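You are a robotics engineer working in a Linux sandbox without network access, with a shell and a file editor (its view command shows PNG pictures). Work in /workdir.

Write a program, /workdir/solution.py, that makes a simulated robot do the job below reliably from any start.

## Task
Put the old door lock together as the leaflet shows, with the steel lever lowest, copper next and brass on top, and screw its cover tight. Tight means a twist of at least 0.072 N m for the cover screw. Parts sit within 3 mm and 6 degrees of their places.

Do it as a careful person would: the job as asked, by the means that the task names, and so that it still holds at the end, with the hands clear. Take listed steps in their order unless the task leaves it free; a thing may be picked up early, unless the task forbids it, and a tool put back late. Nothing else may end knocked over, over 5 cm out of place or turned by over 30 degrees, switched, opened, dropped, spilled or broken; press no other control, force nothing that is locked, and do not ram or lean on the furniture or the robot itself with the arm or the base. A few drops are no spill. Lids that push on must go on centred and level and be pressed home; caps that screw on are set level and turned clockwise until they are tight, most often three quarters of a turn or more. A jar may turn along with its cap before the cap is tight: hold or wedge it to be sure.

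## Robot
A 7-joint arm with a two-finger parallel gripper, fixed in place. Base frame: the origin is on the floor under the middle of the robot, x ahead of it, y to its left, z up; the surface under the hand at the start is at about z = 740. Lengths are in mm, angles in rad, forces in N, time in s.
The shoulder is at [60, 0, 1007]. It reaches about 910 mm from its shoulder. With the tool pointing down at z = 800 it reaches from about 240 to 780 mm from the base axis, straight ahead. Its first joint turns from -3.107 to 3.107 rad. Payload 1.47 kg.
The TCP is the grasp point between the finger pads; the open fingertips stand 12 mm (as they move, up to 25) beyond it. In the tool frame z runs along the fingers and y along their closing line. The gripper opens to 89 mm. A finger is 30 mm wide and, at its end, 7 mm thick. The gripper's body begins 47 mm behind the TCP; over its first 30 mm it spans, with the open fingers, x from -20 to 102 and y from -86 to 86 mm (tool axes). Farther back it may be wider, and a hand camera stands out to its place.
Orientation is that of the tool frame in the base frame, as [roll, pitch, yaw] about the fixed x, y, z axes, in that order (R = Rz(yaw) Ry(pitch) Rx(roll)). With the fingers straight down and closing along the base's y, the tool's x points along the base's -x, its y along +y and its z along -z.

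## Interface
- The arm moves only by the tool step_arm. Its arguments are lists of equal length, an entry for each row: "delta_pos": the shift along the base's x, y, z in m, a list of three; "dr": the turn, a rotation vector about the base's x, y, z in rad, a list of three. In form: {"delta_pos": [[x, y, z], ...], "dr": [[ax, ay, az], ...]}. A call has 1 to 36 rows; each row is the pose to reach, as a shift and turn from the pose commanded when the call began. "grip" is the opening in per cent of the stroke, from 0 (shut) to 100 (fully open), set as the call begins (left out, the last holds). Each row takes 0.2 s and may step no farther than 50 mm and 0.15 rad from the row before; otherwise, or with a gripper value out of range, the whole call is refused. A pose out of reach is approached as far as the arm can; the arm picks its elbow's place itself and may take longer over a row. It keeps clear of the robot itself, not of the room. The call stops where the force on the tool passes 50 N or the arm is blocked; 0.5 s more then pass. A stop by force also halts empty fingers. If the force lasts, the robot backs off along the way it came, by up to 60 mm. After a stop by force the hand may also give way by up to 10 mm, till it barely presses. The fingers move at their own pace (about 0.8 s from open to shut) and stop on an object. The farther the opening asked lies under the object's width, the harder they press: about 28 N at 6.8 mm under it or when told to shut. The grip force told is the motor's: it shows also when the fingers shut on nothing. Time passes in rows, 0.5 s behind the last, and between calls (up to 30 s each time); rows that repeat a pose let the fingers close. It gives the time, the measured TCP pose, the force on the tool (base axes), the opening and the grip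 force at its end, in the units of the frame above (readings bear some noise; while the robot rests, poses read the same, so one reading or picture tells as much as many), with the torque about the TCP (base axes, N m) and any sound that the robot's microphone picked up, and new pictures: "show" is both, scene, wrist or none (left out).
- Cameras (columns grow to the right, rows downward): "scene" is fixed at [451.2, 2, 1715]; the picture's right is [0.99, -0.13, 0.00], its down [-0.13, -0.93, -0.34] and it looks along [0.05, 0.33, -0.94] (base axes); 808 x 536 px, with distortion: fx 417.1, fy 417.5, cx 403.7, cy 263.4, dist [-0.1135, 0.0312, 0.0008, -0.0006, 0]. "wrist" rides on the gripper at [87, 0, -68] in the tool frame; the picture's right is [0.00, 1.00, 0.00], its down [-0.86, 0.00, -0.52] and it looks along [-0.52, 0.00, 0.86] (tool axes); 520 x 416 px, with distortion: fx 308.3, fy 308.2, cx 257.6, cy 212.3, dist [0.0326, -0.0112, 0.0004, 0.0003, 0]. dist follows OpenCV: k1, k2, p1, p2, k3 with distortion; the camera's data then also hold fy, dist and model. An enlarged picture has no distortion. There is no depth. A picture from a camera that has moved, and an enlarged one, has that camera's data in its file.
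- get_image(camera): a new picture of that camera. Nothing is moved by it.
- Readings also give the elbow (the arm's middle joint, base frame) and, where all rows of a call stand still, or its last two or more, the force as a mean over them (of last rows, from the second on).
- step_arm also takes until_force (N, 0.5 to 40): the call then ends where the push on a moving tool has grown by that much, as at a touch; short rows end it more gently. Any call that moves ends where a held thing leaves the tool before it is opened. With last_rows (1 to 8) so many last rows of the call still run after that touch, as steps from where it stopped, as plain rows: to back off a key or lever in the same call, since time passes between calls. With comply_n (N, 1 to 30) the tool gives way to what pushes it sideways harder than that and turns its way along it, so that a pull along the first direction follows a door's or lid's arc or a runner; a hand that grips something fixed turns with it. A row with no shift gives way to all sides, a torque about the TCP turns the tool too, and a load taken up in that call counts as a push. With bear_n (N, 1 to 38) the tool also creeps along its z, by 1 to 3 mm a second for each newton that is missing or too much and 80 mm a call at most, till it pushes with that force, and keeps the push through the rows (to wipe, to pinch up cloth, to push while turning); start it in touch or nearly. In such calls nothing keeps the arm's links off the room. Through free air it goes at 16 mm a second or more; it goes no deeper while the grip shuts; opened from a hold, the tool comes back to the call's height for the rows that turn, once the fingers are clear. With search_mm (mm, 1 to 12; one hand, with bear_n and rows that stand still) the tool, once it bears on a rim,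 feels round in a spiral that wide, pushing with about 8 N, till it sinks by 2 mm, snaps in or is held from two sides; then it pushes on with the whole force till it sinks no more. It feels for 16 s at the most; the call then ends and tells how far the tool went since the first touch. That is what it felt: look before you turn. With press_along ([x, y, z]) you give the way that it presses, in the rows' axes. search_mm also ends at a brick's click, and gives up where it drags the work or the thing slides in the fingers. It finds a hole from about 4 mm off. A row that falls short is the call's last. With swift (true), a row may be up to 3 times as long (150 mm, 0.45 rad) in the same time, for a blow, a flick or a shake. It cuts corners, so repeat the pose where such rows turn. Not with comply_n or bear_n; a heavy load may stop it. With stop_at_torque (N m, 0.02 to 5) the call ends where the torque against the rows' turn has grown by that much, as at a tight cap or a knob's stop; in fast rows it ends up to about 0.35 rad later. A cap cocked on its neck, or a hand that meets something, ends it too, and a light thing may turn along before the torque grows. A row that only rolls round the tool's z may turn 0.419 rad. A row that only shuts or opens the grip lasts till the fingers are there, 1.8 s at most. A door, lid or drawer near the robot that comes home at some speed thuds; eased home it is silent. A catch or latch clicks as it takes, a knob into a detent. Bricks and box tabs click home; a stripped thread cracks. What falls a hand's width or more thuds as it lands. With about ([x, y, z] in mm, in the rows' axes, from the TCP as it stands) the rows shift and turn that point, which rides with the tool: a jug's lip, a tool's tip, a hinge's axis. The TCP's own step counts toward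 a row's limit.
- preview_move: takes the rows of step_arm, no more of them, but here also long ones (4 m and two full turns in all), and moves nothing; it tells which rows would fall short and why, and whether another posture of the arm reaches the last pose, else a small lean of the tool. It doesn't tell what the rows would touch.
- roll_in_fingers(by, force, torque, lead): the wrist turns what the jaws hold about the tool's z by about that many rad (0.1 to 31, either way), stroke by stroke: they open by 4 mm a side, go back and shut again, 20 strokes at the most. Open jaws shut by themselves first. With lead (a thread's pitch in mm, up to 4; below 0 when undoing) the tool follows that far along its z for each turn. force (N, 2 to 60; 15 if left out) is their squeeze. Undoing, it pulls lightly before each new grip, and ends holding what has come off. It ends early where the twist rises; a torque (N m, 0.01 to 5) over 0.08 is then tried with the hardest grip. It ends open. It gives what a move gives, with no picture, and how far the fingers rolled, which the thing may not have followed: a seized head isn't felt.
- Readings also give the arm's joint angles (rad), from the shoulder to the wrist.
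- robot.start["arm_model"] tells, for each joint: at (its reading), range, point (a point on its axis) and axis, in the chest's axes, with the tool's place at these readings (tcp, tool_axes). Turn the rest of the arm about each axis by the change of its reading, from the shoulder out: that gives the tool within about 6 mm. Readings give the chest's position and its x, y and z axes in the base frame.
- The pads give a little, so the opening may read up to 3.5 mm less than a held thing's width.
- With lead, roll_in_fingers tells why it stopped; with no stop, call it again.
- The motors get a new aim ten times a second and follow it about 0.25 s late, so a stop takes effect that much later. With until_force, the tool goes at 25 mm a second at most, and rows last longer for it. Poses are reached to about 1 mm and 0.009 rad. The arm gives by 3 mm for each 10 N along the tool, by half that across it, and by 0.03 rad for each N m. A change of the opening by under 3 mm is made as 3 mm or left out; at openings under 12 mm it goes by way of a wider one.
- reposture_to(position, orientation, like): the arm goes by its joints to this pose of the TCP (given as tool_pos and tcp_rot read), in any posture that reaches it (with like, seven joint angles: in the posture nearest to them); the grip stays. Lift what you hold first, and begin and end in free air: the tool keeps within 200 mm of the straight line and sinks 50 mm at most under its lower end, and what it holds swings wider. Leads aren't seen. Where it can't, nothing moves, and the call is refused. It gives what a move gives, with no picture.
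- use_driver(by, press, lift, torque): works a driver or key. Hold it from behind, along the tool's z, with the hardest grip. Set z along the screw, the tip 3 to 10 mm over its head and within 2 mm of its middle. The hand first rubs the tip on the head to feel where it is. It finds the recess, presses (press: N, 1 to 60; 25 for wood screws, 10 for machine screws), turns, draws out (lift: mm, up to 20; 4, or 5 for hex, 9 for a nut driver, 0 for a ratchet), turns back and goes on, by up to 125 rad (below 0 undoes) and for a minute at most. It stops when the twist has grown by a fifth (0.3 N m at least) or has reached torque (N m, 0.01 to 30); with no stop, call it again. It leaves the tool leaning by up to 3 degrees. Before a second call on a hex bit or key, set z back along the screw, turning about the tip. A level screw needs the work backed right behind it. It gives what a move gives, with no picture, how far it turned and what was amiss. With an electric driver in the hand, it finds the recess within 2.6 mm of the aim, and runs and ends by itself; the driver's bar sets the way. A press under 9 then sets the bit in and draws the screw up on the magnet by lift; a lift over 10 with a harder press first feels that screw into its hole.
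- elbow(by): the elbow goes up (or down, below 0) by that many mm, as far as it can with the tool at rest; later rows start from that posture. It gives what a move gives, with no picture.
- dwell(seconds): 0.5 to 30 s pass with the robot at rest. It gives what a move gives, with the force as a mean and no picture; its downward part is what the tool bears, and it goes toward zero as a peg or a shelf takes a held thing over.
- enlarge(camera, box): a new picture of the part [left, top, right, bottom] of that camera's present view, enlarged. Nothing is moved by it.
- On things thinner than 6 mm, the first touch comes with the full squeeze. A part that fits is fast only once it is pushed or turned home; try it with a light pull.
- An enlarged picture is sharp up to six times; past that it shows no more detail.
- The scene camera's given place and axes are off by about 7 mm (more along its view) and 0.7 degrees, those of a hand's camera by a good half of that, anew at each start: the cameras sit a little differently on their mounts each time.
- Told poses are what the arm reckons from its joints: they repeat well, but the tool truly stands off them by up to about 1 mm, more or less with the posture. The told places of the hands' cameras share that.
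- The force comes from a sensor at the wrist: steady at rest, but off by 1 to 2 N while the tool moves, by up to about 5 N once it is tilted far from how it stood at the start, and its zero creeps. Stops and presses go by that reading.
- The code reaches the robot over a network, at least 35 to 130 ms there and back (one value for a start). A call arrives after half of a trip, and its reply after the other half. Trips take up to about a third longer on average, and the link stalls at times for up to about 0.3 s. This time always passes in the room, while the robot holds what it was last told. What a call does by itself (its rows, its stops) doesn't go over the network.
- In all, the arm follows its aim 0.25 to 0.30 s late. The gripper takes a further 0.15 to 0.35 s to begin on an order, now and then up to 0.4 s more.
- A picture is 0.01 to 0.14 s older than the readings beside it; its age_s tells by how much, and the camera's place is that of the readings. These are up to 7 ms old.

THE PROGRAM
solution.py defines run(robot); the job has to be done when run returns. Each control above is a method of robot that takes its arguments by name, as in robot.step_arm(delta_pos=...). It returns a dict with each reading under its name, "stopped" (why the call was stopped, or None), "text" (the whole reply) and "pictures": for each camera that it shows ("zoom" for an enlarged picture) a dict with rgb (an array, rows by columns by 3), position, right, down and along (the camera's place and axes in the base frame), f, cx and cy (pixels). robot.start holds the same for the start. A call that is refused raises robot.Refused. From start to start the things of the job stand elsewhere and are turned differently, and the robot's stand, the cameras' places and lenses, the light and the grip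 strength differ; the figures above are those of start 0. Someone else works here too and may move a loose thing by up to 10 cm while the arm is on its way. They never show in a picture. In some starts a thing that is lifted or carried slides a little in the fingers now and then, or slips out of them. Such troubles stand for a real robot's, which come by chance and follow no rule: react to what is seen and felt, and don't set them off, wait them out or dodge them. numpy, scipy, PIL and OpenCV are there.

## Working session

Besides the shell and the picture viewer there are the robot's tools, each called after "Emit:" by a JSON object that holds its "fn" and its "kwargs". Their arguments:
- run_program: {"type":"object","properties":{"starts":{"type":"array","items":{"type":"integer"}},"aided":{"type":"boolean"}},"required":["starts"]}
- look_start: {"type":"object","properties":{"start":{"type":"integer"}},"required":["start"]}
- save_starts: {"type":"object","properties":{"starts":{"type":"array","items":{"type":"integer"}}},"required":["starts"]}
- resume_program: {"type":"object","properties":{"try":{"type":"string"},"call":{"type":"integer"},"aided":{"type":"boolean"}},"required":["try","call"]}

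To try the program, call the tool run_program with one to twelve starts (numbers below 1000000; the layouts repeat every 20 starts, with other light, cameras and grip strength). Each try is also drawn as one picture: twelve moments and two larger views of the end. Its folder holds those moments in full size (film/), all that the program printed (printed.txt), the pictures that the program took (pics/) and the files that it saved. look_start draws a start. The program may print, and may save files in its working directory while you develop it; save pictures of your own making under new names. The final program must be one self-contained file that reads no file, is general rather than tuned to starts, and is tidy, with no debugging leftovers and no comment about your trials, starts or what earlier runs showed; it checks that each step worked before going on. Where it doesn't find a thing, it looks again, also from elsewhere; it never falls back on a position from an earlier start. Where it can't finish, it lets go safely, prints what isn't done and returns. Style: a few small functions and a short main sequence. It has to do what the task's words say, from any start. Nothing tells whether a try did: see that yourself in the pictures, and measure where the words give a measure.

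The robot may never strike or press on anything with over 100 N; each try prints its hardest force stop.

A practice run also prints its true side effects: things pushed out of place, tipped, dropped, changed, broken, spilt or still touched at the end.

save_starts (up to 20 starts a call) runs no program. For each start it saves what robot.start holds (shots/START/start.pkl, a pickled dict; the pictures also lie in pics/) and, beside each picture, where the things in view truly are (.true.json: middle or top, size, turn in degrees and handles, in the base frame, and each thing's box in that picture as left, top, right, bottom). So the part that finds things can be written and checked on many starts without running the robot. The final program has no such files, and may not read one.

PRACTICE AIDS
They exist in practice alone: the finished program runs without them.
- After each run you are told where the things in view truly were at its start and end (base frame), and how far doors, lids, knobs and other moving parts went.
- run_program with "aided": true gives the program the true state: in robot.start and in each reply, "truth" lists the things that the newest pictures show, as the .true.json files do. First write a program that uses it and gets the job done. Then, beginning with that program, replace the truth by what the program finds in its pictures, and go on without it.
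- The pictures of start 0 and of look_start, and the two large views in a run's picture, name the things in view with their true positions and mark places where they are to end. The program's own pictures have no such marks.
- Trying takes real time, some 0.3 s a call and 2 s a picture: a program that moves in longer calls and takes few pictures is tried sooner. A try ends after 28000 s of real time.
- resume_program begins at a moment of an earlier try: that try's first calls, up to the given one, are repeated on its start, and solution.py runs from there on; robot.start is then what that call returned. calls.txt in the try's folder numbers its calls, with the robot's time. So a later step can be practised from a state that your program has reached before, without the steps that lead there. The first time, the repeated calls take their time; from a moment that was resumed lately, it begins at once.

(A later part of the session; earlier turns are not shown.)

Emit:
{"fn": "run_program", "kwargs": {"starts": [0,4,14,16,17,19], "aided": true}}

```text
start 0: the program ran to its end; ended at 695 s after 295 calls; force stops 0; side effects: none; picture: runs/019_start0/film.png
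truly, at the start (base frame, mm): latch bolt middle [450.0, 659.0, 747.0], turned -43.0 degrees; dead bolt middle [300.0, 596.0, 748.0], turned -42.0 degrees; spindle hub middle [585.0, 406.0, 750.0], turned -23.0 degrees; steel lever middle [219.0, 481.0, 755.0], turned -45.0 degrees; copper lever middle [258.0, 520.0, 755.0], turned -45.0 degrees; brass lever middle [179.0, 441.0, 755.0], turned -45.0 degrees; lock cover middle [526.0, 131.0, 748.0], turned -48.0 degrees; knob rose middle [656.0, 323.0, 744.0], turned -17.0 degrees; door knob middle [668.0, 194.0, 781.0], turned -45.0 degrees; door key middle [612.0, 251.0, 777.0], turned -45.0 degrees; cover screw middle [566.0, 297.0, 766.0], turned -45.0 degrees; cross screwdriver middle [319.0, 300.0, 755.0], turned 136.0 degrees
truly, at the end (base frame, mm): latch bolt middle [450.0, 659.0, 747.0], turned -43.0 degrees; dead bolt middle [304.0, 593.0, 748.0], turned -42.0 degrees; spindle hub middle [472.0, 377.0, 771.0], turned 135.0 degrees; steel lever middle [219.0, 481.0, 755.0], turned -45.0 degrees; copper lever middle [258.0, 520.0, 755.0], turned -45.0 degrees; brass lever middle [179.0, 441.0, 755.0], turned -45.0 degrees; lock cover middle [526.0, 131.0, 748.0], turned -48.0 degrees; knob rose middle [656.0, 323.0, 744.0], turned -17.0 degrees; door knob middle [668.0, 194.0, 781.0], turned -45.0 degrees; door key middle [612.0, 251.0, 777.0], turned -45.0 degrees; leaflet middle [734.0, 528.0, 873.0], turned -38.0 degrees
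DROP dead bolt share 0.20 at [-245.   64.   33.]
Mishap with the dead bolt: released
Mishap with the dead bolt: something was in the way of the fingers
Mishap with the dead bolt: it was no longer where it had been seen
Mishap with the dead bolt: something was in the way of the fingers
Mishap with the dead bolt: something was in the way of the fingers
Mishap with the dead bolt: something was in the way of the fingers
Mishap with the dead bolt: something was in the way of the fingers
Mishap with the dead bolt: something was in the way of the fingers
Not done: dead bolt, latch bolt, steel lever, copper lever, brass lever, cover, screw, ros

start 4: the program ran to its end; ended at 1109 s after 527 calls; force stops 0; side effects: none; picture: runs/019_start4/film.png
truly, at the start (base frame, mm): latch bolt middle [693.0, 211.0, 747.0], turned -93.0 degrees; dead bolt middle [636.0, 192.0, 748.0], turned -82.0 degrees; spindle hub middle [698.0, -226.0, 750.0], turned -57.0 degrees; steel lever middle [495.0, 185.0, 755.0], turned -90.0 degrees; copper lever middle [557.0, 185.0, 755.0], turned -89.0 degrees; brass lever middle [438.0, 185.0, 755.0], turned -90.0 degrees; lock cover middle [471.0, -289.0, 748.0], turned -78.0 degrees; knob rose middle [789.0, -243.0, 744.0], turned -80.0 degrees; door knob middle [610.0, -335.0, 781.0], turned -90.0 degrees; door key middle [610.0, -255.0, 777.0], turned -90.0 degrees; cover screw middle [610.0, -190.0, 766.0], turned -90.0 degrees; cross screwdriver middle [433.0, -53.0, 755.0], turned 91.0 degrees; acorn finial middle [455.0, 425.0, 778.0], turned -90.0 degrees; end post middle [585.0, 425.0, 820.0], turned -90.0 degrees; acorn finial middle [515.0, 425.0, 778.0], turned -90.0 degrees; leaflet middle [836.0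, 39.0, 873.0], turned -90.0 degrees
truly, at the end (base frame, mm): latch bolt middle [600.0, 11.0, 768.0], turned -89.0 degrees; dead bolt middle [554.0, -15.0, 769.0], turned -90.0 degrees; lock cover middle [570.0, -35.0, 785.0], turned -90.0 degrees; knob rose middle [600.0, -67.0, 785.0], turned -98.0 degrees; door knob middle [600.0, -67.0, 801.0], turned -90.0 degrees; door key middle [528.0, -38.0, 794.0], turned -90.0 degrees; cover screw middle [579.0, 1.0, 779.0], turned -90.0 degrees; cross screwdriver middle [438.0, -54.0, 748.0], turned 90.0 degrees; leaflet middle [836.0, 39.0, 873.0], turned -90.0 degrees
DROP screwdriver share 0.59 at [   0. -111.   86.]
Mishap with the screwdriver: released
Mishap with the screwdriver: it does not go in
DROP rose share 0.24 at [210. 218.  51.]
Mishap with the rose: released
The lock is put together; its screw held 1.00 N m.

start 14: the program ran to its end; ended at 1092 s after 555 calls; force stops 0; side effects: none; picture: runs/019_start14/film.png
truly, at the start (base frame, mm): latch bolt middle [306.0, 663.0, 747.0], turned -50.0 degrees; dead bolt middle [281.0, 620.0, 748.0], turned -49.0 degrees; spindle hub middle [662.0, 358.0, 750.0], turned -81.0 degrees; steel lever middle [219.0, 481.0, 755.0], turned -45.0 degrees; copper lever middle [258.0, 520.0, 755.0], turned -45.0 degrees; brass lever middle [179.0, 441.0, 755.0], turned -45.0 degrees; lock cover middle [515.0, 131.0, 748.0], turned -60.0 degrees; knob rose middle [717.0, 280.0, 744.0], turned -17.0 degrees; door knob middle [668.0, 194.0, 781.0], turned -45.0 degrees; door key middle [612.0, 251.0, 777.0], turned -45.0 degrees; cover screw middle [566.0, 297.0, 766.0], turned -45.0 degrees; cross screwdriver middle [312.0, 317.0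, 755.0], turned 125.0 degrees
truly, at the end (base frame, mm): latch bolt middle [416.0, 432.0, 768.0], turned -45.0 degrees; dead bolt middle [402.0, 382.0, 769.0], turned -45.0 degrees; lock cover middle [428.0, 378.0, 785.0], turned -45.0 degrees; knob rose middle [472.0, 377.0, 785.0], turned 20.0 degrees; door knob middle [472.0, 377.0, 801.0], turned -45.0 degrees; door key middle [401.0, 346.0, 794.0], turned -46.0 degrees; cover screw middle [409.0, 410.0, 779.0], turned -45.0 degrees; cross screwdriver middle [312.0, 317.0, 755.0], turned 125.0 degrees; leaflet middle [552.0, 661.0, 873.0], turned -52.0 degrees
DROP latch bolt share 0.80 at [-100.   49.   41.]
Mishap with the latch bolt: released
Mishap with the latch bolt: the arm fell short
DROP brass lever share 0.11 at [-220. -133.   35.]
Mishap with the brass lever: released
DROP cover share 0.80 at [ 52. -25.  42.]
Mishap with the cover: released
DROP rose share 0.19 at [260. 128.  51.]
Mishap with the rose: released
The lock is put together; its screw held 1.00 N m.

start 16: the program ran to its end; ended at 1058 s after 524 calls; force stops 0; side effects: none; picture: runs/019_start16/film.png
truly, at the start (base frame, mm): latch bolt middle [330.0, 615.0, 747.0], turned -18.0 degrees; dead bolt middle [400.0, 656.0, 748.0], turned -44.0 degrees; spindle hub middle [608.0, 344.0, 750.0], turned -46.0 degrees; steel lever middle [219.0, 481.0, 755.0], turned -45.0 degrees; copper lever middle [258.0, 520.0, 755.0], turned -45.0 degrees; brass lever middle [179.0, 441.0, 755.0], turned -45.0 degrees; lock cover middle [504.0, 155.0, 748.0], turned -28.0 degrees; knob rose middle [696.0, 288.0, 744.0], turned -44.0 degrees; door knob middle [668.0, 194.0, 781.0], turned -45.0 degrees;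 door key middle [612.0, 251.0, 777.0], turned -45.0 degrees; cover screw middle [566.0, 297.0, 766.0], turned -45.0 degrees; cross screwdriver middle [331.0, 296.0, 755.0], turned 143.0 degrees; leaflet middle [685.0, 572.0, 873.0], turned -47.0 degrees
truly, at the end (base frame, mm): latch bolt middle [417.0, 432.0, 768.0], turned -46.0 degrees; dead bolt middle [402.0, 382.0, 769.0], turned -45.0 degrees; lock cover middle [428.0, 378.0, 785.0], turned -45.0 degrees; knob rose middle [472.0, 376.0, 785.0], turned -30.0 degrees; door knob middle [472.0, 377.0, 801.0], turned -45.0 degrees; door key middle [400.0, 346.0, 794.0], turned -46.0 degrees; cover screw middle [409.0, 410.0, 779.0], turned -45.0 degrees; cross screwdriver middle [301.0, 297.0, 755.0], turned 143.0 degrees; leaflet middle [685.0, 572.0, 873.0], turned -47.0 degrees
DROP dead bolt share 0.65 at [  8. 132.  33.]
Mishap with the dead bolt: released
Mishap with the latch bolt: stopped in row 9: the held thing left the tool; the commanded 
DROP steel lever share 0.28 at [-193.  -68.   34.]
Mishap with the steel lever: released
Mishap with the steel lever: stopped in row 8: the held thing left the tool; the commanded
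DROP cover share 0.25 at [ 212. -104.   42.]
Mishap with the cover: released
The lock is put together; its screw held 1.00 N m.

start 17: the program ran to its end; ended at 602 s after 256 calls; force stops 0; side effects: none; picture: runs/019_start17/film.png
truly, at the start (base frame, mm): latch bolt middle [402.0, 679.0, 747.0], turned -68.0 degrees; dead bolt middle [290.0, 592.0, 748.0], turned -30.0 degrees; spindle hub middle [660.0, 352.0, 750.0], turned -26.0 degrees; steel lever middle [238.0, 483.0, 753.0], turned -43.0 degrees; copper lever middle [260.0, 536.0, 755.0], turned -45.0 degrees; brass lever middle [177.0, 455.0, 753.0], turned -44.0 degrees; lock cover middle [520.0, 174.0, 748.0], turned -54.0 degrees; knob rose middle [711.0, 274.0, 744.0], turned -35.0 degrees; door knob middle [668.0, 194.0, 781.0], turned -45.0 degrees; door key middle [612.0, 251.0, 777.0], turned -45.0 degrees; cover screw middle [566.0, 297.0, 766.0], turned -45.0 degrees
truly, at the end (base frame, mm): latch bolt middle [402.0, 679.0, 747.0], turned -68.0 degrees; dead bolt middle [296.0, 606.0, 748.0], turned -23.0 degrees; spindle hub middle [471.0, 377.0, 771.0], turned 135.0 degrees; steel lever middle [238.0, 483.0, 753.0], turned -43.0 degrees; copper lever middle [260.0, 536.0, 755.0], turned -45.0 degrees; brass lever middle [177.0, 455.0, 753.0], turned -44.0 degrees; lock cover middle [520.0, 174.0, 748.0], turned -54.0 degrees; knob rose middle [711.0, 274.0, 744.0], turned -35.0 degrees; door knob middle [668.0, 194.0, 781.0], turned -45.0 degrees; door key middle [612.0, 251.0, 777.0], turned -45.0 degrees; end post middle [159.0, 760.0, 820.0], turned -45.0 degrees; end post middle [113.0, 714.0, 820.0], turned -45.0 degrees; acorn finial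 middle [64.0, 665.0, 778.0], turned -45.0 degrees; acorn finial middle [21.0, 622.0, 778.0], turned -45.0 degrees; cross screwdriver middle [313.0, 328.0, 755.0], turned 124.0 degrees; leaflet middle [663.0, 543.0, 873.0], turned -46.0 degrees
Mishap with the hub: stopped in row 16: the held thing left the tool; the commanded pose i
Mishap with the hub: something was in the way of the fingers
Mishap with the hub: something was in the way of the fingers
Mishap with the dead bolt: stopped in row 5: the held thing left the tool; the commanded p
Mishap with the dead bolt: the fingers did not shut on it
Mishap with the dead bolt: the fingers did not shut on it
Mishap with the dead bolt: the fingers did not shut on it
Mishap with the dead bolt: the fingers did not shut on it
Mishap with the dead bolt: the fingers did not shut on it
Mishap with the dead bolt: the fingers did not shut on it
Mishap with the dead bolt: the fingers did not shut on it
Not done: dead bolt, latch bolt, steel lever, copper lever, brass lever, cover, screw, ros

start 19: the program ran to its end; ended at 465 s after 195 calls; force stops 0; side effects: none; picture: runs/019_start19/film.png
truly, at the start (base frame, mm): latch bolt middle [326.0, 672.0, 747.0], turned -15.0 degrees; dead bolt middle [285.0, 596.0, 748.0], turned -46.0 degrees; spindle hub middle [596.0, 439.0, 750.0], turned -71.0 degrees; steel lever middle [219.0, 481.0, 755.0], turned -45.0 degrees; copper lever middle [258.0, 520.0, 755.0], turned -45.0 degrees; brass lever middle [179.0, 441.0, 755.0], turned -45.0 degrees; lock cover middle [503.0, 155.0, 748.0], turned -46.0 degrees; knob rose middle [672.0, 320.0, 744.0], turned -73.0 degrees; door knob middle [668.0, 194.0, 781.0], turned -45.0 degrees; door key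 middle [612.0, 251.0, 777.0], turned -45.0 degrees; cover screw middle [566.0, 297.0, 766.0], turned -45.0 degrees; acorn finial middle [21.0, 622.0, 778.0], turned -45.0 degrees; cross screwdriver middle [323.0, 323.0, 755.0], turned 130.0 degrees; acorn finial middle [64.0, 665.0, 778.0], turned -45.0 degrees; end post middle [113.0, 714.0, 820.0], turned -45.0 degrees
truly, at the end (base frame, mm): dead bolt middle [402.0, 381.0, 769.0], turned -45.0 degrees; spindle hub middle [472.0, 377.0, 771.0], turned -45.0 degrees; steel lever middle [219.0, 481.0, 755.0], turned -45.0 degrees; copper lever middle [258.0, 520.0, 755.0], turned -45.0 degrees; brass lever middle [179.0, 441.0, 755.0], turned -45.0 degrees; lock cover middle [503.0, 155.0, 748.0], turned -46.0 degrees; knob rose middle [672.0, 320.0, 744.0], turned -73.0 degrees; door knob middle [668.0, 194.0, 781.0], turned -45.0 degrees; door key middle [612.0, 251.0, 777.0], turned -45.0 degrees; cross screwdriver middle [323.0, 323.0, 755.0], turned 130.0 degrees; leaflet middle [612.0, 638.0, 873.0], turned -40.0 degrees; end post middle [113.0, 714.0, 820.0], turned -45.0 degrees; end post middle [159.0, 760.0, 820.0], turned -45.0 degrees
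DROP dead bolt share 0.95 at [-20. -16.  32.]
Mishap with the dead bolt: released
Mishap with the dead bolt: something was in the way of the fingers
Mishap with the dead bolt: something was in the way of the fingers
Mishap with the dead bolt: something was in the way of the fingers
Mishap with the dead bolt: something was in the way of the fingers
Mishap with the dead bolt: something was in the way of the fingers
Mishap with the dead bolt: something was in the way of the fingers
Mishap with the dead bolt: something was in the way of the fingers
Not done: dead bolt, latch bolt, steel lever, copper lever, brass lever, cover, screw, ros
```

```bash
cd /workdir; ls; ls runs | tail -20; wc -l src/*.py; cat build.sh
```

```text
__pycache__
build.sh
dev
old
pics
runs
shots
solution.py
src
start0
truths.txt
016_start5
017_start5
018_start22
018_start23
018_start25
018_start26
018_start27
018_start31
018_start34
018_start35
018_start36
018_start37
018_start38
018_start39
019_start0
019_start14
019_start16
019_start17
019_start19
019_start4
  223 src/a_shapes.py
  127 src/b_vision.py
  172 src/c_arm.py
  520 src/d_job.py
   70 src/debug.py
   23 src/drop.py
   64 src/exp1.py
   32 src/exp2.py
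 1231 total
#!/bin/bash
cd /workdir/src; cat a_shapes.py b_vision.py c_arm.py d_job.py "$@" > ../solution.py; python3 -m py_compile ../solution.py && wc -l ../solution.py
```

```bash
cd /workdir; cat src/d_job.py
```

```text
# ---------------------------------------------------------------- the things on the bench

LEAN, TILT = (0, 5, 10, 15, 20), (-18, -12, -6, 0, 6, 12, 18)


@dataclass
class Grip:
    tips: tuple            # where on the thing the fingertips go
    heading: float         # the camera's side, in the thing's frame
    width: float           # between the pads
    pitches: tuple = (0,)
    rolls: tuple = (0,)

    @property
    def opening(self):
        return self.width + 9

    def hand(self, pitch, roll):
        """The tool's pose in the thing's frame; a leaning hand stands higher, for its fingers' corners."""
        lift = np.abs(np.sin(np.radians([pitch, roll]))) @ [15, self.opening / 2 + 7]
        return (hand_pose(self.tips + lift * UP, self.heading) @ pose(0, 0, 0, roll, 0, 0)
                @ pose(0, 0, 0, 0, pitch, 0) @ pose(0, 0, -fingertips(self.width)))


@dataclass(eq=False)
class Thing:
    name: str
    shape: Shape
    grips: list = ()       # the first is the one to work with; others only serve to lay it where that one can be had
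    base: 'Thing' = None   # what it goes into
    seat: tuple = None     # its place there
    hover: float = 20      # the height over its seat from which it is let down
    slack: float = 2.5     # the height over its seat at which it may be let go
    symmetry: int = 1
    lies: tuple = (0, 0, 0)  # how it lies on a flat top
    level: float = 0         # the height of that top over the bench
    in_rack: tuple = None
    pose: np.ndarray = None
    home: np.ndarray = None
    lost: bool = False
    last_seen: tuple = (0, -140)
    blocked: list = field(default_factory=list)

    def __post_init__(self):
        self.grips = [*self.grips, *(replace(grip, heading=grip.heading + 180) for grip in self.grips)]

    def points(self):
        return self.shape.at(self.pose)


def lock_parts(case):
    """The parts in the leaflet's order."""
    cover = Thing('cover', COVER, [Grip((0, -4.5, 5), 180, 7)], case, (0, 0, 16.5), hover=13)
    levers = [Thing(f'{name} lever', lever_shape(belly, gate),
                    [Grip((-25, 6 - belly / 2, -1.5), 180, 12 + belly), Grip((-62, 0, 0), 180, 24, TILT)],
                    case, (*PIVOT_AT, z), hover=23 - z, slack=2, level=14)
              for name, belly, gate, z in (('steel', 13.6, 6.9, 3), ('copper', 14.7, 7.7, 6), ('brass', 16, 8.4, 9))]
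    return [
        Thing('hub', HUB, [Grip((0, 2, 5), 90, 22, LEAN)], case, (*HUB_AT, 0), hover=22, symmetry=2),
        Thing('dead bolt', DEAD_BOLT, [Grip((3, 0, -1), 180, 20), Grip((-45, 0, 1), 180, 25.6, TILT, TILT)],
              case, (-20.5, -16, 0), hover=24),
        Thing('latch bolt', LATCH, [Grip((11, 0, 2), 180, 6), Grip((-20, 0, 1), 180, 18, TILT, TILT)],
              case, (-46.5, 30, 0), hover=24, slack=8.5),
        *levers, cover,
        Thing('screw', SCREW, [Grip((0, 0, 13), 150, 8.6)], cover, (*SCREW_AT, -8), hover=18, in_rack=(-77.5, 0, 16)),
        Thing('rose', ROSE, [Grip((0, 6, -1), 90, 46, LEAN)], cover, (*HUB_AT, 3.2), symmetry=12),
        Thing('knob', KNOB, [Grip((0, 0, 50), 90, 50.4)], cover, (*HUB_AT, -13.3), hover=35, symmetry=4,
              in_rack=(67.5, 0, 4)),
        Thing('key', KEY, [Grip((0, 0, 48), 180, 4)], cover, (*KEY_AT, -16), hover=26, in_rack=(-12.5, 0, 4))]


def metal(picture, T):
    """What a lever at T is made of, by its colour."""
    face = np.mgrid[-36:-8:2, -8:9:2, 3:4].reshape(3, -1).T
    pixels = np.float32(picture.project(apply(inv(picture.camera) @ T, face)))
    red, green, blue = np.median(cv2.remap(picture.rgb, pixels[None], None, cv2.INTER_LINEAR)[0], axis=0) + 1
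    return 'steel' if blue > 0.6 * red else 'brass' if green > 0.6 * red else 'copper'


def best(fits):
    return max(fits, key=lambda found: found[1])


# ---------------------------------------------------------------- finding and carrying them

SPOTS = (-210, 130), (-210, -70), (0, -140), (240, -90), (240, 130), (20, 150)  # looked at, about the case
LEVELS = 0, 14, 28, 42  # over the bench, at which a lost thing is looked for


class Bench:
    def __init__(self, robot):
        self.hand, self.table, self.load, self.held = Hand(robot), 740, None, None
        self.case, self.rack, self.leaflet = Thing('case', CASE), Thing('rack', RACK), Thing('leaflet', LEAFLET)
        self.driver = Thing('screwdriver', DRIVER, [Grip((148, 0, -13), 180, 32, (60, 55), (0, 8, -8)),
                                                    Grip((148, 0, -10), 180, 32, TILT)], lies=(0, 0, 7.5, 0, -2.7, 0))
        self.parts = lock_parts(self.case)
        self.screw, self.twist = next(part for part in self.parts if part.shape is SCREW), 0
        self.todo, self.distances = list(self.parts), cycle((260, 220, 330))
        self.things = [self.case, self.leaflet, self.rack, self.driver, *self.parts]

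    def known(self, but):
        return [thing for thing in self.things if thing.pose is not None and thing is not but]

    def obstacles(self, but):
        return np.concatenate([thing.points() for thing in self.known(but)])

    def sight(self, thing, T, sigma, pictures=None, frame=None):
        """Where a thing expected at T is seen, past the others and the fingers, and how well it fits."""
        pictures = pictures or [self.hand.look(thing.shape.at(T), 3 + 2 * max(sigma[:3]))]
        others = [(other.shape, other.pose) for other in self.known(thing)] + self.hand.fingers()
        return locate(pictures, thing.shape, T, sigma, others, frame)

    def travel(self, goal):
        """Up, across and down, no higher than the hand and its load need to clear all that is known."""
        hand, points = self.hand, self.obstacles(self.load)
        bodies = [(np.eye(4), hand_boxes(hand.width))]
        if self.load:
            bodies.append((self.held, [self.load.shape.bounds]))

        def across(height, pace):
            return [raised(T, max(0, *(height - bottom(T @ body, boxes) for body, boxes in bodies)))
                    for T in [hand.pose] + path(hand.pose, goal, pace)]
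        for height in self.table + np.arange(45, 300, 10):
            if not any(clash(T @ body, boxes, points, 5) for T in across(height, 12) for body, boxes in bodies):
                break
        way = across(height, 30)
        hand.run_along(path(hand.pose, way[0], 15) + way + path(way[-1], goal, 15))

    def find_case(self):
        """Looks down at the bench, first ahead and then to the sides, until the case shows."""
        hand, side = self.hand, bearing(self.hand.pose[:3, 3])
        for swing in 0, 35, -35, 70, -70, 15, -15, 105, -105:
            spot = spin(side + swing) @ pose(560, 0, self.table + FLOOR)
            T = hand.viewpoint(spot[:3, 3], 420)
            if swing == 0:
                hand.read(hand.robot.reposture_to(position=T[:3, 3].tolist(), like=[np.radians(side), -0.3, 0, 2, 0, 1, 0],
                                                  orientation=Rotation.from_matrix(T[:3, :3]).as_euler('xyz').tolist()))
            hand.go(T)
            score, x = guesses(hand.look(), CASE, spot, spot, np.array([80, 100, 0.1, 0.1, 0.1, 1e3]), (), 1)[0][0]
            if score > 0.1:
                T = spot @ pose(*x)
                close = [hand.look(CASE.at(T), 25)]
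                T, fit = best(self.sight(self.case, raised(T, z) @ spin(turn), [4, 4, 3, 0.3, 0.3, 1.5], close)
                              for z in (-8, 0, 8) for turn in (0, 180))
                if fit > 0.45:
                    return T
        raise Trouble('the case was not found')

    def calibrate(self, rough):
        """Finds how the camera sits on the hand, from turns of the wrist over the case and a touch of its floor."""
        hand, views = self.hand, []
        side, over = bearing(rough[:3, 0]), apply(rough, (-10, -10, 80))
        for heading, height in (90, 70), (90, 0), (-10, 0), (190, 0):
            hand.go(hand_pose(over + height * UP, side + heading))
            close = [hand.look(CASE.at(rough), 15)]
            T, _ = best(self.sight(self.case, raised(rough, z), [6, 6, 3, 0.5, 0.5, 1], close) for z in (-8, -4, 0, 4, 8))
            T, fit = self.sight(self.case, T, [1, 1, 1, 0.5, 0.5, 0.5], close)
            if fit > 0.4:
                views.append((close[0].camera, T))
                rough = raised(rough, (T - rough)[2, 3])
        if len(views) < 3:
            raise Trouble('the case could not be measured')
        marks, sigma = CASE.points[::200], np.r_[5, 5, 5, 0.5, 0.5, 0.5, 10, 10, 10, 0.5, 0.5, 2]

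        def misses(x):
            seen = [apply(camera @ pose(*x[:6]) @ inv(camera) @ T, marks) for camera, T in views]
            return np.r_[x / sigma, np.ravel(seen - apply(rough @ pose(*x[6:]), marks))]
        x = least_squares(misses, np.zeros(12)).x
        case = rough @ pose(*x[6:])
        floor = hand_pose(apply(case, (-12, -14, 0)) + fingertips(14) * UP, side + 180)
        hand.grip(14)
        hand.go(raised(floor, 30))
        error = hand.lower(floor, beyond=15)
        hand.rise(40)
        if abs(error) > 12:
            raise Trouble('the floor of the case was not felt where it was seen')
        hand.mount = inv(hand.told_camera) @ pose(0, 0, -error) @ hand.told_camera @ pose(*x[:6])
        self.table = case[2, 3] + error - FLOOR
        self.case.pose = pose(*case[:2, 3], self.table + FLOOR) @ spin(bearing(case[:3, 0]))

    def look_over(self, place, distance):
        """A picture from straight over a place about the case, and that place's frame on the bench."""
        spot = self.case.pose @ pose(*place, -FLOOR)
        self.travel(self.hand.viewpoint(spot[:3, 3], distance))
        self.hand.grip(STROKE)
        return self.hand.look(), spot

    def find_leaflet(self):
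        """The leaflet leans behind the case, where the hand has to keep clear of it."""
        for distance in 420, 500:
            picture, spot = self.look_over((0, 170), distance)
            T, fit = self.sight(self.leaflet, spot @ pose(0, 35), [70, 25, 0.1, 0, 0, 7], [picture], spot @ pose(0, 35))
            if fit > 0.3:
                self.leaflet.pose = T
                break

    def is_open(self, thing, T, picture):
        """Whether a thing at T would lie in the picture, and neither in nor under another."""
        shape, others = thing.shape, [(other.shape, other.pose) for other in self.known(thing)]
        inside = any(clash(place, [other.bounds], apply(T, [shape.middle]), 0) for other, place in others)
        shown = len(picture.outline(shape, T, others)) / len(shape.outline(T, picture.camera[:3, 3]))
        return shown > 0.7 and (thing.lost or not inside)

    def candidates(self, thing, picture, spot):
        """The poses near a spot that a closer look bears out for the thing."""
        shape, rough = thing.shape, []
        for level in LEVELS if thing.lost else [thing.level]:
            lying = pose(*-shape.middle[:2], level) @ pose(*thing.lies)
            found, _ = guesses(picture, shape, spot, spot @ lying, np.array([75, 60, 0.1, 0.1, 0.1, 1e3]), (), 4)
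            rough += [(score, spot @ pose(*x), lying) for score, x in found if score > 0.16]
        rough = [guess for guess in rough if self.is_open(thing, guess[1] @ guess[2], picture)]
        for _, place, lying in sorted(rough, key=lambda guess: -guess[0])[:6]:
            close = [self.hand.look(shape.at(place @ lying), 15)]
            sigma = [8, 8, 5, 4, 4, 4] if thing.lost else [2.5, 2.5, 1, 0.5, 0.5, 3]
            T, fit = best(self.sight(thing, place @ spin(turn) @ lying, sigma, close) for turn in (0, 180))
            if 'lever' not in thing.name or thing.name.startswith(metal(close[0], T)):
                yield T, fit

    def survey(self, wanted, places=SPOTS, distance=300):
        """Looks over places about the case until the wanted things are clearly seen."""
        fits = {self.rack if thing.in_rack else thing: 0.45 for thing in wanted}
        for thing in *wanted, *fits:
            thing.pose = None
        for place in places:
            missing = sorted((thing for thing in fits if fits[thing] < 0.6), key=lambda thing: -thing.shape.radius)
            if not missing:
                break
            picture, spot = self.look_over(place, distance)
            for thing in missing:
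                for T, fit in self.candidates(thing, picture, spot):
                    if fit > fits[thing]:
                        thing.pose, fits[thing] = T, fit
                    if fit > 0.6:
                        break
        if self.rack.pose is not None:
            outward = self.rack.pose[:3, 0] @ (self.rack.pose - self.case.pose)[:3, 3] > 0
            for thing in wanted:
                if thing.in_rack:
                    thing.pose = self.rack.pose @ spin(0 if outward else 180) @ pose(*thing.in_rack)

    def lose(self, thing):
        """Notes that a thing is not where it was; it may have fallen on others."""
        thing.last_seen = apply(inv(self.case.pose) @ thing.pose, thing.shape.middle)[:2]
        thing.pose, thing.lost = None, True

    def search(self, thing):
        """Looks for a missing thing, first where it was last seen and each time from another height."""
        places = sorted([thing.last_seen, *SPOTS], key=lambda place: norm(np.subtract(place, thing.last_seen)))
        wanted = [part for part in self.todo if part.in_rack] if thing.in_rack else [thing]
        self.survey(wanted, places, next(self.distances))
        if thing.pose is None:
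            raise Trouble('it was not found')
        if thing.lost and not thing.in_rack:
            self.inspect(thing)

    def inspect(self, thing):
        """Measures from two sides how high and how askew a thing lies."""
        middle, pictures = apply(thing.pose, thing.shape.middle), []
        for side in -60, 60:
            self.travel(self.hand.viewpoint(middle + side * unit(np.cross(UP, middle)), 200))
            pictures.append(self.hand.look(thing.points(), 20))
        tries = [pose(*middle + z * UP, x, y, 0) @ pose(*-middle) @ thing.pose
                 for z, x, y in product((0, -6, 6), (0, -10, 10), (0, -10, 10))]
        T, _ = best(self.sight(thing, T, [10, 10, 5, 6, 6, 4], pictures) for T in tries)
        thing.pose, _ = self.sight(thing, T, [2, 2, 2, 3, 3, 3], pictures)

    def plan(self, thing):
        """The plainest grip that the arm reaches, clear of other things and unlike those that were blocked."""
        points, options = self.obstacles(thing), []
        points = points[(norm(points - thing.pose[:3, 3], axis=1) < 300) & (points[:, 2] > self.table + 3)]
        for (rank, grip), turn in product(enumerate(thing.grips), np.arange(thing.symmetry) * 360 / thing.symmetry):
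            for pitch, roll in product(grip.pitches, grip.rolls):
                T, boxes = thing.pose @ spin(turn) @ grip.hand(pitch, roll), hand_boxes(grip.opening)
                if self.hand.reaches(T):
                    cost = 100 + 10 * rank + abs(pitch) if rank else abs(pitch - grip.pitches[0])
                    cost += abs(roll) + abs(wrist_roll(T)) / 30 + 50 * max(0, self.table - 3 - bottom(T, boxes))
                    cost += 200 * np.log1p(clash(T, boxes, points, 1)) + 10 * np.log1p(clash(T, boxes, points, 6))
                    cost += sum(150 for B in thing.blocked if norm((B - T)[:3, 3]) + norm(turn_of(inv(B) @ T)) < 15)
                    options.append((cost, turn, grip, grip.hand(pitch, roll)))
        if not options:
            self.lose(thing)
            raise Trouble('it is out of reach')
        _, turn, grip, G = min(options, key=lambda option: option[0])
        thing.pose = thing.pose @ spin(turn)
        return grip, G

    def pick(self, thing):
        """Takes the thing up and returns the grip that holds it."""
        hand = self.hand
        if thing.pose is None:
            self.search(thing)
        grip, G = self.plan(thing)
        closing = (thing.pose @ G)[:3, 1]
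        up, clear = unit(UP - closing * closing[2]), thing.shape.high[2] - grip.tips[2]
        hand.grip(grip.opening)
        self.travel(pose(*up * (clear + 30)) @ thing.pose @ G)
        for doubt in 3, 1:
            tip = doubt * ('lever' in thing.name)
            T, fit = self.sight(thing, thing.pose, [doubt, doubt, 0.5 + tip / 3, tip, tip + 0.2, doubt])
            if fit < 0.4:
                self.lose(thing)
                raise Trouble('it was no longer where it had been seen')
            thing.pose = T
            hand.go(pose(*up * (clear + 6)) @ T @ G, pace=10)
        if hand.lower(T @ G, up=up) > 3.5:
            thing.blocked.append(T @ G)
            raise Trouble('something was in the way of the fingers')
        hand.grip(0)
        self.held = inv(hand.pose) @ T
        if abs(hand.width - grip.width) > 3.5:
            raise Trouble('the fingers did not shut on it')
        if thing.home is None:
            thing.home = T if grip is thing.grips[0] or thing.in_rack else self.free_place(thing)
        self.load = thing
        if not hand.rise(40):
            raise Trouble(hand.reply['stopped'])
        self.measure()
        return grip

    def measure(self, *more):
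        """Measures how the load sits in the fingers, in a new picture and any more; returns the new one."""
        hand, thing = self.hand, self.load
        if hand.width < 1.5:
            raise Trouble('it is not in the fingers')
        frame = hand.pose @ pose(0, 0, fingertips(hand.width) - 3)
        pictures = [hand.look(thing.shape.at(hand.pose @ self.held), 10), *more]

        def near(T, sigma=(1, 0.8, 0.5, 0.7, 1.2, 1.2)):
            return self.sight(thing, T, sigma, pictures, frame)
        T, fit = near(hand.pose @ self.held)
        for _ in range(3):
            slid = best(near(near(T, sigma)[0]) for sigma in ([4, 1, 4, 1, 6, 2], [2, 3, 3, 6, 2, 2]))
            if slid[1] < 1.12 * fit:
                break
            T, fit = slid
        if fit > 0.35:
            self.held = inv(hand.pose) @ T
        thing.pose = hand.pose @ self.held
        return pictures[0]

    def aim(self, base):
        """Measures the load and what it goes into from one place, so that the camera's errors cancel."""
        picture = self.hand.look(base.points(), 12)
        T, fit = self.sight(base, base.pose, [0.7, 0.7, 0.4, 0.1, 0.1, 0.3], [picture, self.measure(picture)])
        return T if fit > 0.35 else base.pose

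    def put(self, base, seat):
        """Lets the load down into its seat on the base, feeling for the way in where it is stopped, and lets go."""
        hand, thing = self.hand, self.load
        self.travel(raised(base.pose @ seat, thing.hover) @ inv(self.held))
        for _ in range(3):
            place = self.aim(base) @ seat
            goal = place @ inv(self.held)
            hand.settle(raised(goal, thing.hover - 3))
            if hand.lower(goal, beyond=3) > thing.slack:
                hand.follow([hand.pose] * 10, bear_n=5, search_mm=2, press_along=(-UP).tolist())
            if (hand.pose - goal)[2, 3] < thing.slack:
                self.let_go()
                return place
            hand.go(raised(goal, thing.hover), pace=8)
        raise Trouble('it does not go in')

    def let_go(self):
        """Opens the fingers a little and draws them up."""
        if self.load:
            self.load.pose, self.load = self.hand.pose @ self.held, None
        self.hand.grip(self.hand.width + 5)
        self.hand.rise(35)

    def check(self, thing, place, shift=2.5, turn=5):
        """Makes sure that the thing is seen in its place, if need be from elsewhere."""
        for doubt in 1, 3:
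            T, fit = self.sight(thing, place, doubt * np.array([1, 1, 1, 1, 1, 2]))
            thing.pose = T if fit > 0.35 else thing.pose
            off = norm(apply(T, thing.shape.middle) - apply(place, thing.shape.middle))
            if fit > 0.35 and off < shift and norm(turn_of(inv(place) @ T)) < turn:
                return
            self.travel(self.hand.viewpoint(apply(place, thing.shape.middle), 220))
        raise Trouble('it is not seen in its place')

    def free_place(self, thing):
        """A pose with room for the thing's working grip: for the tool close by, for a part behind the case."""
        if thing is self.driver:
            places = [pose(*shift) @ thing.pose for width in (30, 60) for shift in oval(0, 0, width)[::4]]
        else:
            places = [self.case.pose @ pose(x, 110, -FLOOR) for x in sorted(range(-60, 140, 20), key=abs)]
        grip, points = thing.grips[0], self.obstacles(thing)
        return min(places, key=lambda T: clash(T, [thing.shape.bounds], points, 16)
                   + clash(T @ grip.hand(grip.pitches[0], 0), hand_boxes(grip.opening), points, 6))

    def put_back(self):
        """Lays the load where it came from."""
        thing = self.load
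        base = self.rack if thing.in_rack else self.case
        self.put(base, inv(base.pose) @ thing.home)

    def recover(self):
        """After a mishap: lays back what the hand still holds, and draws it clear."""
        hand, thing = self.hand, self.load
        if thing and hand.holds():
            try:
                return self.put_back()
            except Trouble:
                if hand.holds():
                    hand.lower(raised(hand.pose, self.table + 20 - hand.pose[2, 3]))
        self.let_go()
        if thing:
            self.lose(thing)

    def take(self, thing):
        """Takes the thing in its working grip; one that lies badly for that is first laid elsewhere."""
        if self.pick(thing) is not thing.grips[0]:
            self.put_back()
            if self.pick(thing) is not thing.grips[0]:
                raise Trouble('there is no room for the fingers')

    def persist(self, step, thing):
        """Does a step, and after a mishap does it anew."""
        for _ in range(8):
            try:
                return step(self, thing)
            except Trouble as trouble:
                print(f'Mishap with the {thing.name}: {trouble}')
                self.recover()
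        raise Trouble(f'the {thing.name} could not be handled')


# ---------------------------------------------------------------- the job

SEATED, PITCH = -12.3, 0.7  # the screw's tip under the cover once its head is down, and its thread
TIGHT = 0.17                # N m; well over the 0.072 asked, for the wrist's sensor is noisy


def fit(bench, part):
    bench.take(part)
    bench.check(part, bench.put(part.base, pose(*part.seat)))
    part.pose = part.base.pose @ pose(*part.seat)


def run_down(bench, screw):
    """Turns the screw in with the fingers, in short strokes that keep clear of the cover's rib."""
    hand, cover, stroke = bench.hand, screw.base, 68
    goal = cover.pose @ hand_pose((*SCREW_AT, 3.2 + fingertips(18)), 150 + stroke / 2)
    hand.grip(18)
    bench.travel(raised(goal, 20))
    screw.pose, _ = bench.sight(screw, screw.pose, [0.5, 0.5, 0, 0, 0, 0])
    goal[:2, 3] = screw.pose[:2, 3]
    hand.settle(raised(goal, 12))
    touch = hand.lower(goal, beyond=3)
    if touch > 3:
        raise Trouble('the fingers do not get down beside it')
    hand.settle(raised(goal, touch + 0.5))
    for _ in range(int(((screw.pose - cover.pose)[2, 3] - SEATED) / PITCH * 360 / stroke)):
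        hand.grip(6)
        turned = hand.turn(stroke) and hand.width > 7
        hand.grip(13)
        if not turned or not hand.turn(-stroke):
            break
    hand.rise(20)
    bench.check(screw, cover.pose @ pose(*SCREW_AT, SEATED), shift=1.5, turn=180)


def sweep(bench, screw):
    """Sets the screwdriver on the screw and turns it as far as the arm can; returns the twist that it held."""
    hand, heading = bench.hand, bearing(screw.pose[:3, 3]) + 152

    def over(T):
        return pose(*apply(T, (0, 0, 20))) @ spin(heading - 180) @ pose(0, 0, 0, 0, -90, 0) @ inv(bench.held)

    def twist(angle):
        tip = hand.pose[:3, :3] @ bench.held[:3, 3]
        if not hand.turn(angle, bear_n=8, press_along=(-UP).tolist(), about=tip.tolist()):
            raise Trouble(hand.reply['stopped'])
        return hand.reply['moment'][2] - zero
    bench.travel(raised(over(screw.pose), 16))
    hand.lift_elbow()
    for height in 8, 5:
        goal = over(bench.aim(screw))
        hand.settle(raised(goal, height))
    zero, held = hand.reply['moment'][2], 0
    hand.lower(goal, beyond=5)
    for _ in range(17):
        if held < TIGHT and twist(6) > TIGHT:
            held = (twist(0) + twist(0)) / 2
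    hand.rise(12)
    hand.go(raised(goal, 12))
    return held


def tighten(bench, driver):
    """Tightens the screw with the screwdriver and lays that back."""
    bench.take(driver)
    for _ in range(8):
        if bench.twist < TIGHT:
            bench.twist = sweep(bench, bench.screw)
    if bench.twist < TIGHT:
        raise Trouble('the screw does not get tight')
    bench.put_back()
    bench.check(driver, driver.home, shift=25, turn=180)


def run(robot):
    bench = Bench(robot)
    try:
        bench.calibrate(bench.find_case())
        bench.find_leaflet()
        bench.survey([bench.driver, *bench.parts])
        for part in bench.parts:
            bench.persist(fit, part)
            if part is bench.screw:
                bench.persist(run_down, part)
                bench.persist(tighten, bench.driver)
            bench.todo.remove(part)
        print(f'The lock is put together; its screw held {bench.twist:.2f} N m.')
    except (Trouble, robot.Refused) as trouble:
        print(f'Not done: {", ".join(part.name for part in bench.todo)}; {trouble}')
        bench.recover()
    bench.hand.rise(120)
```

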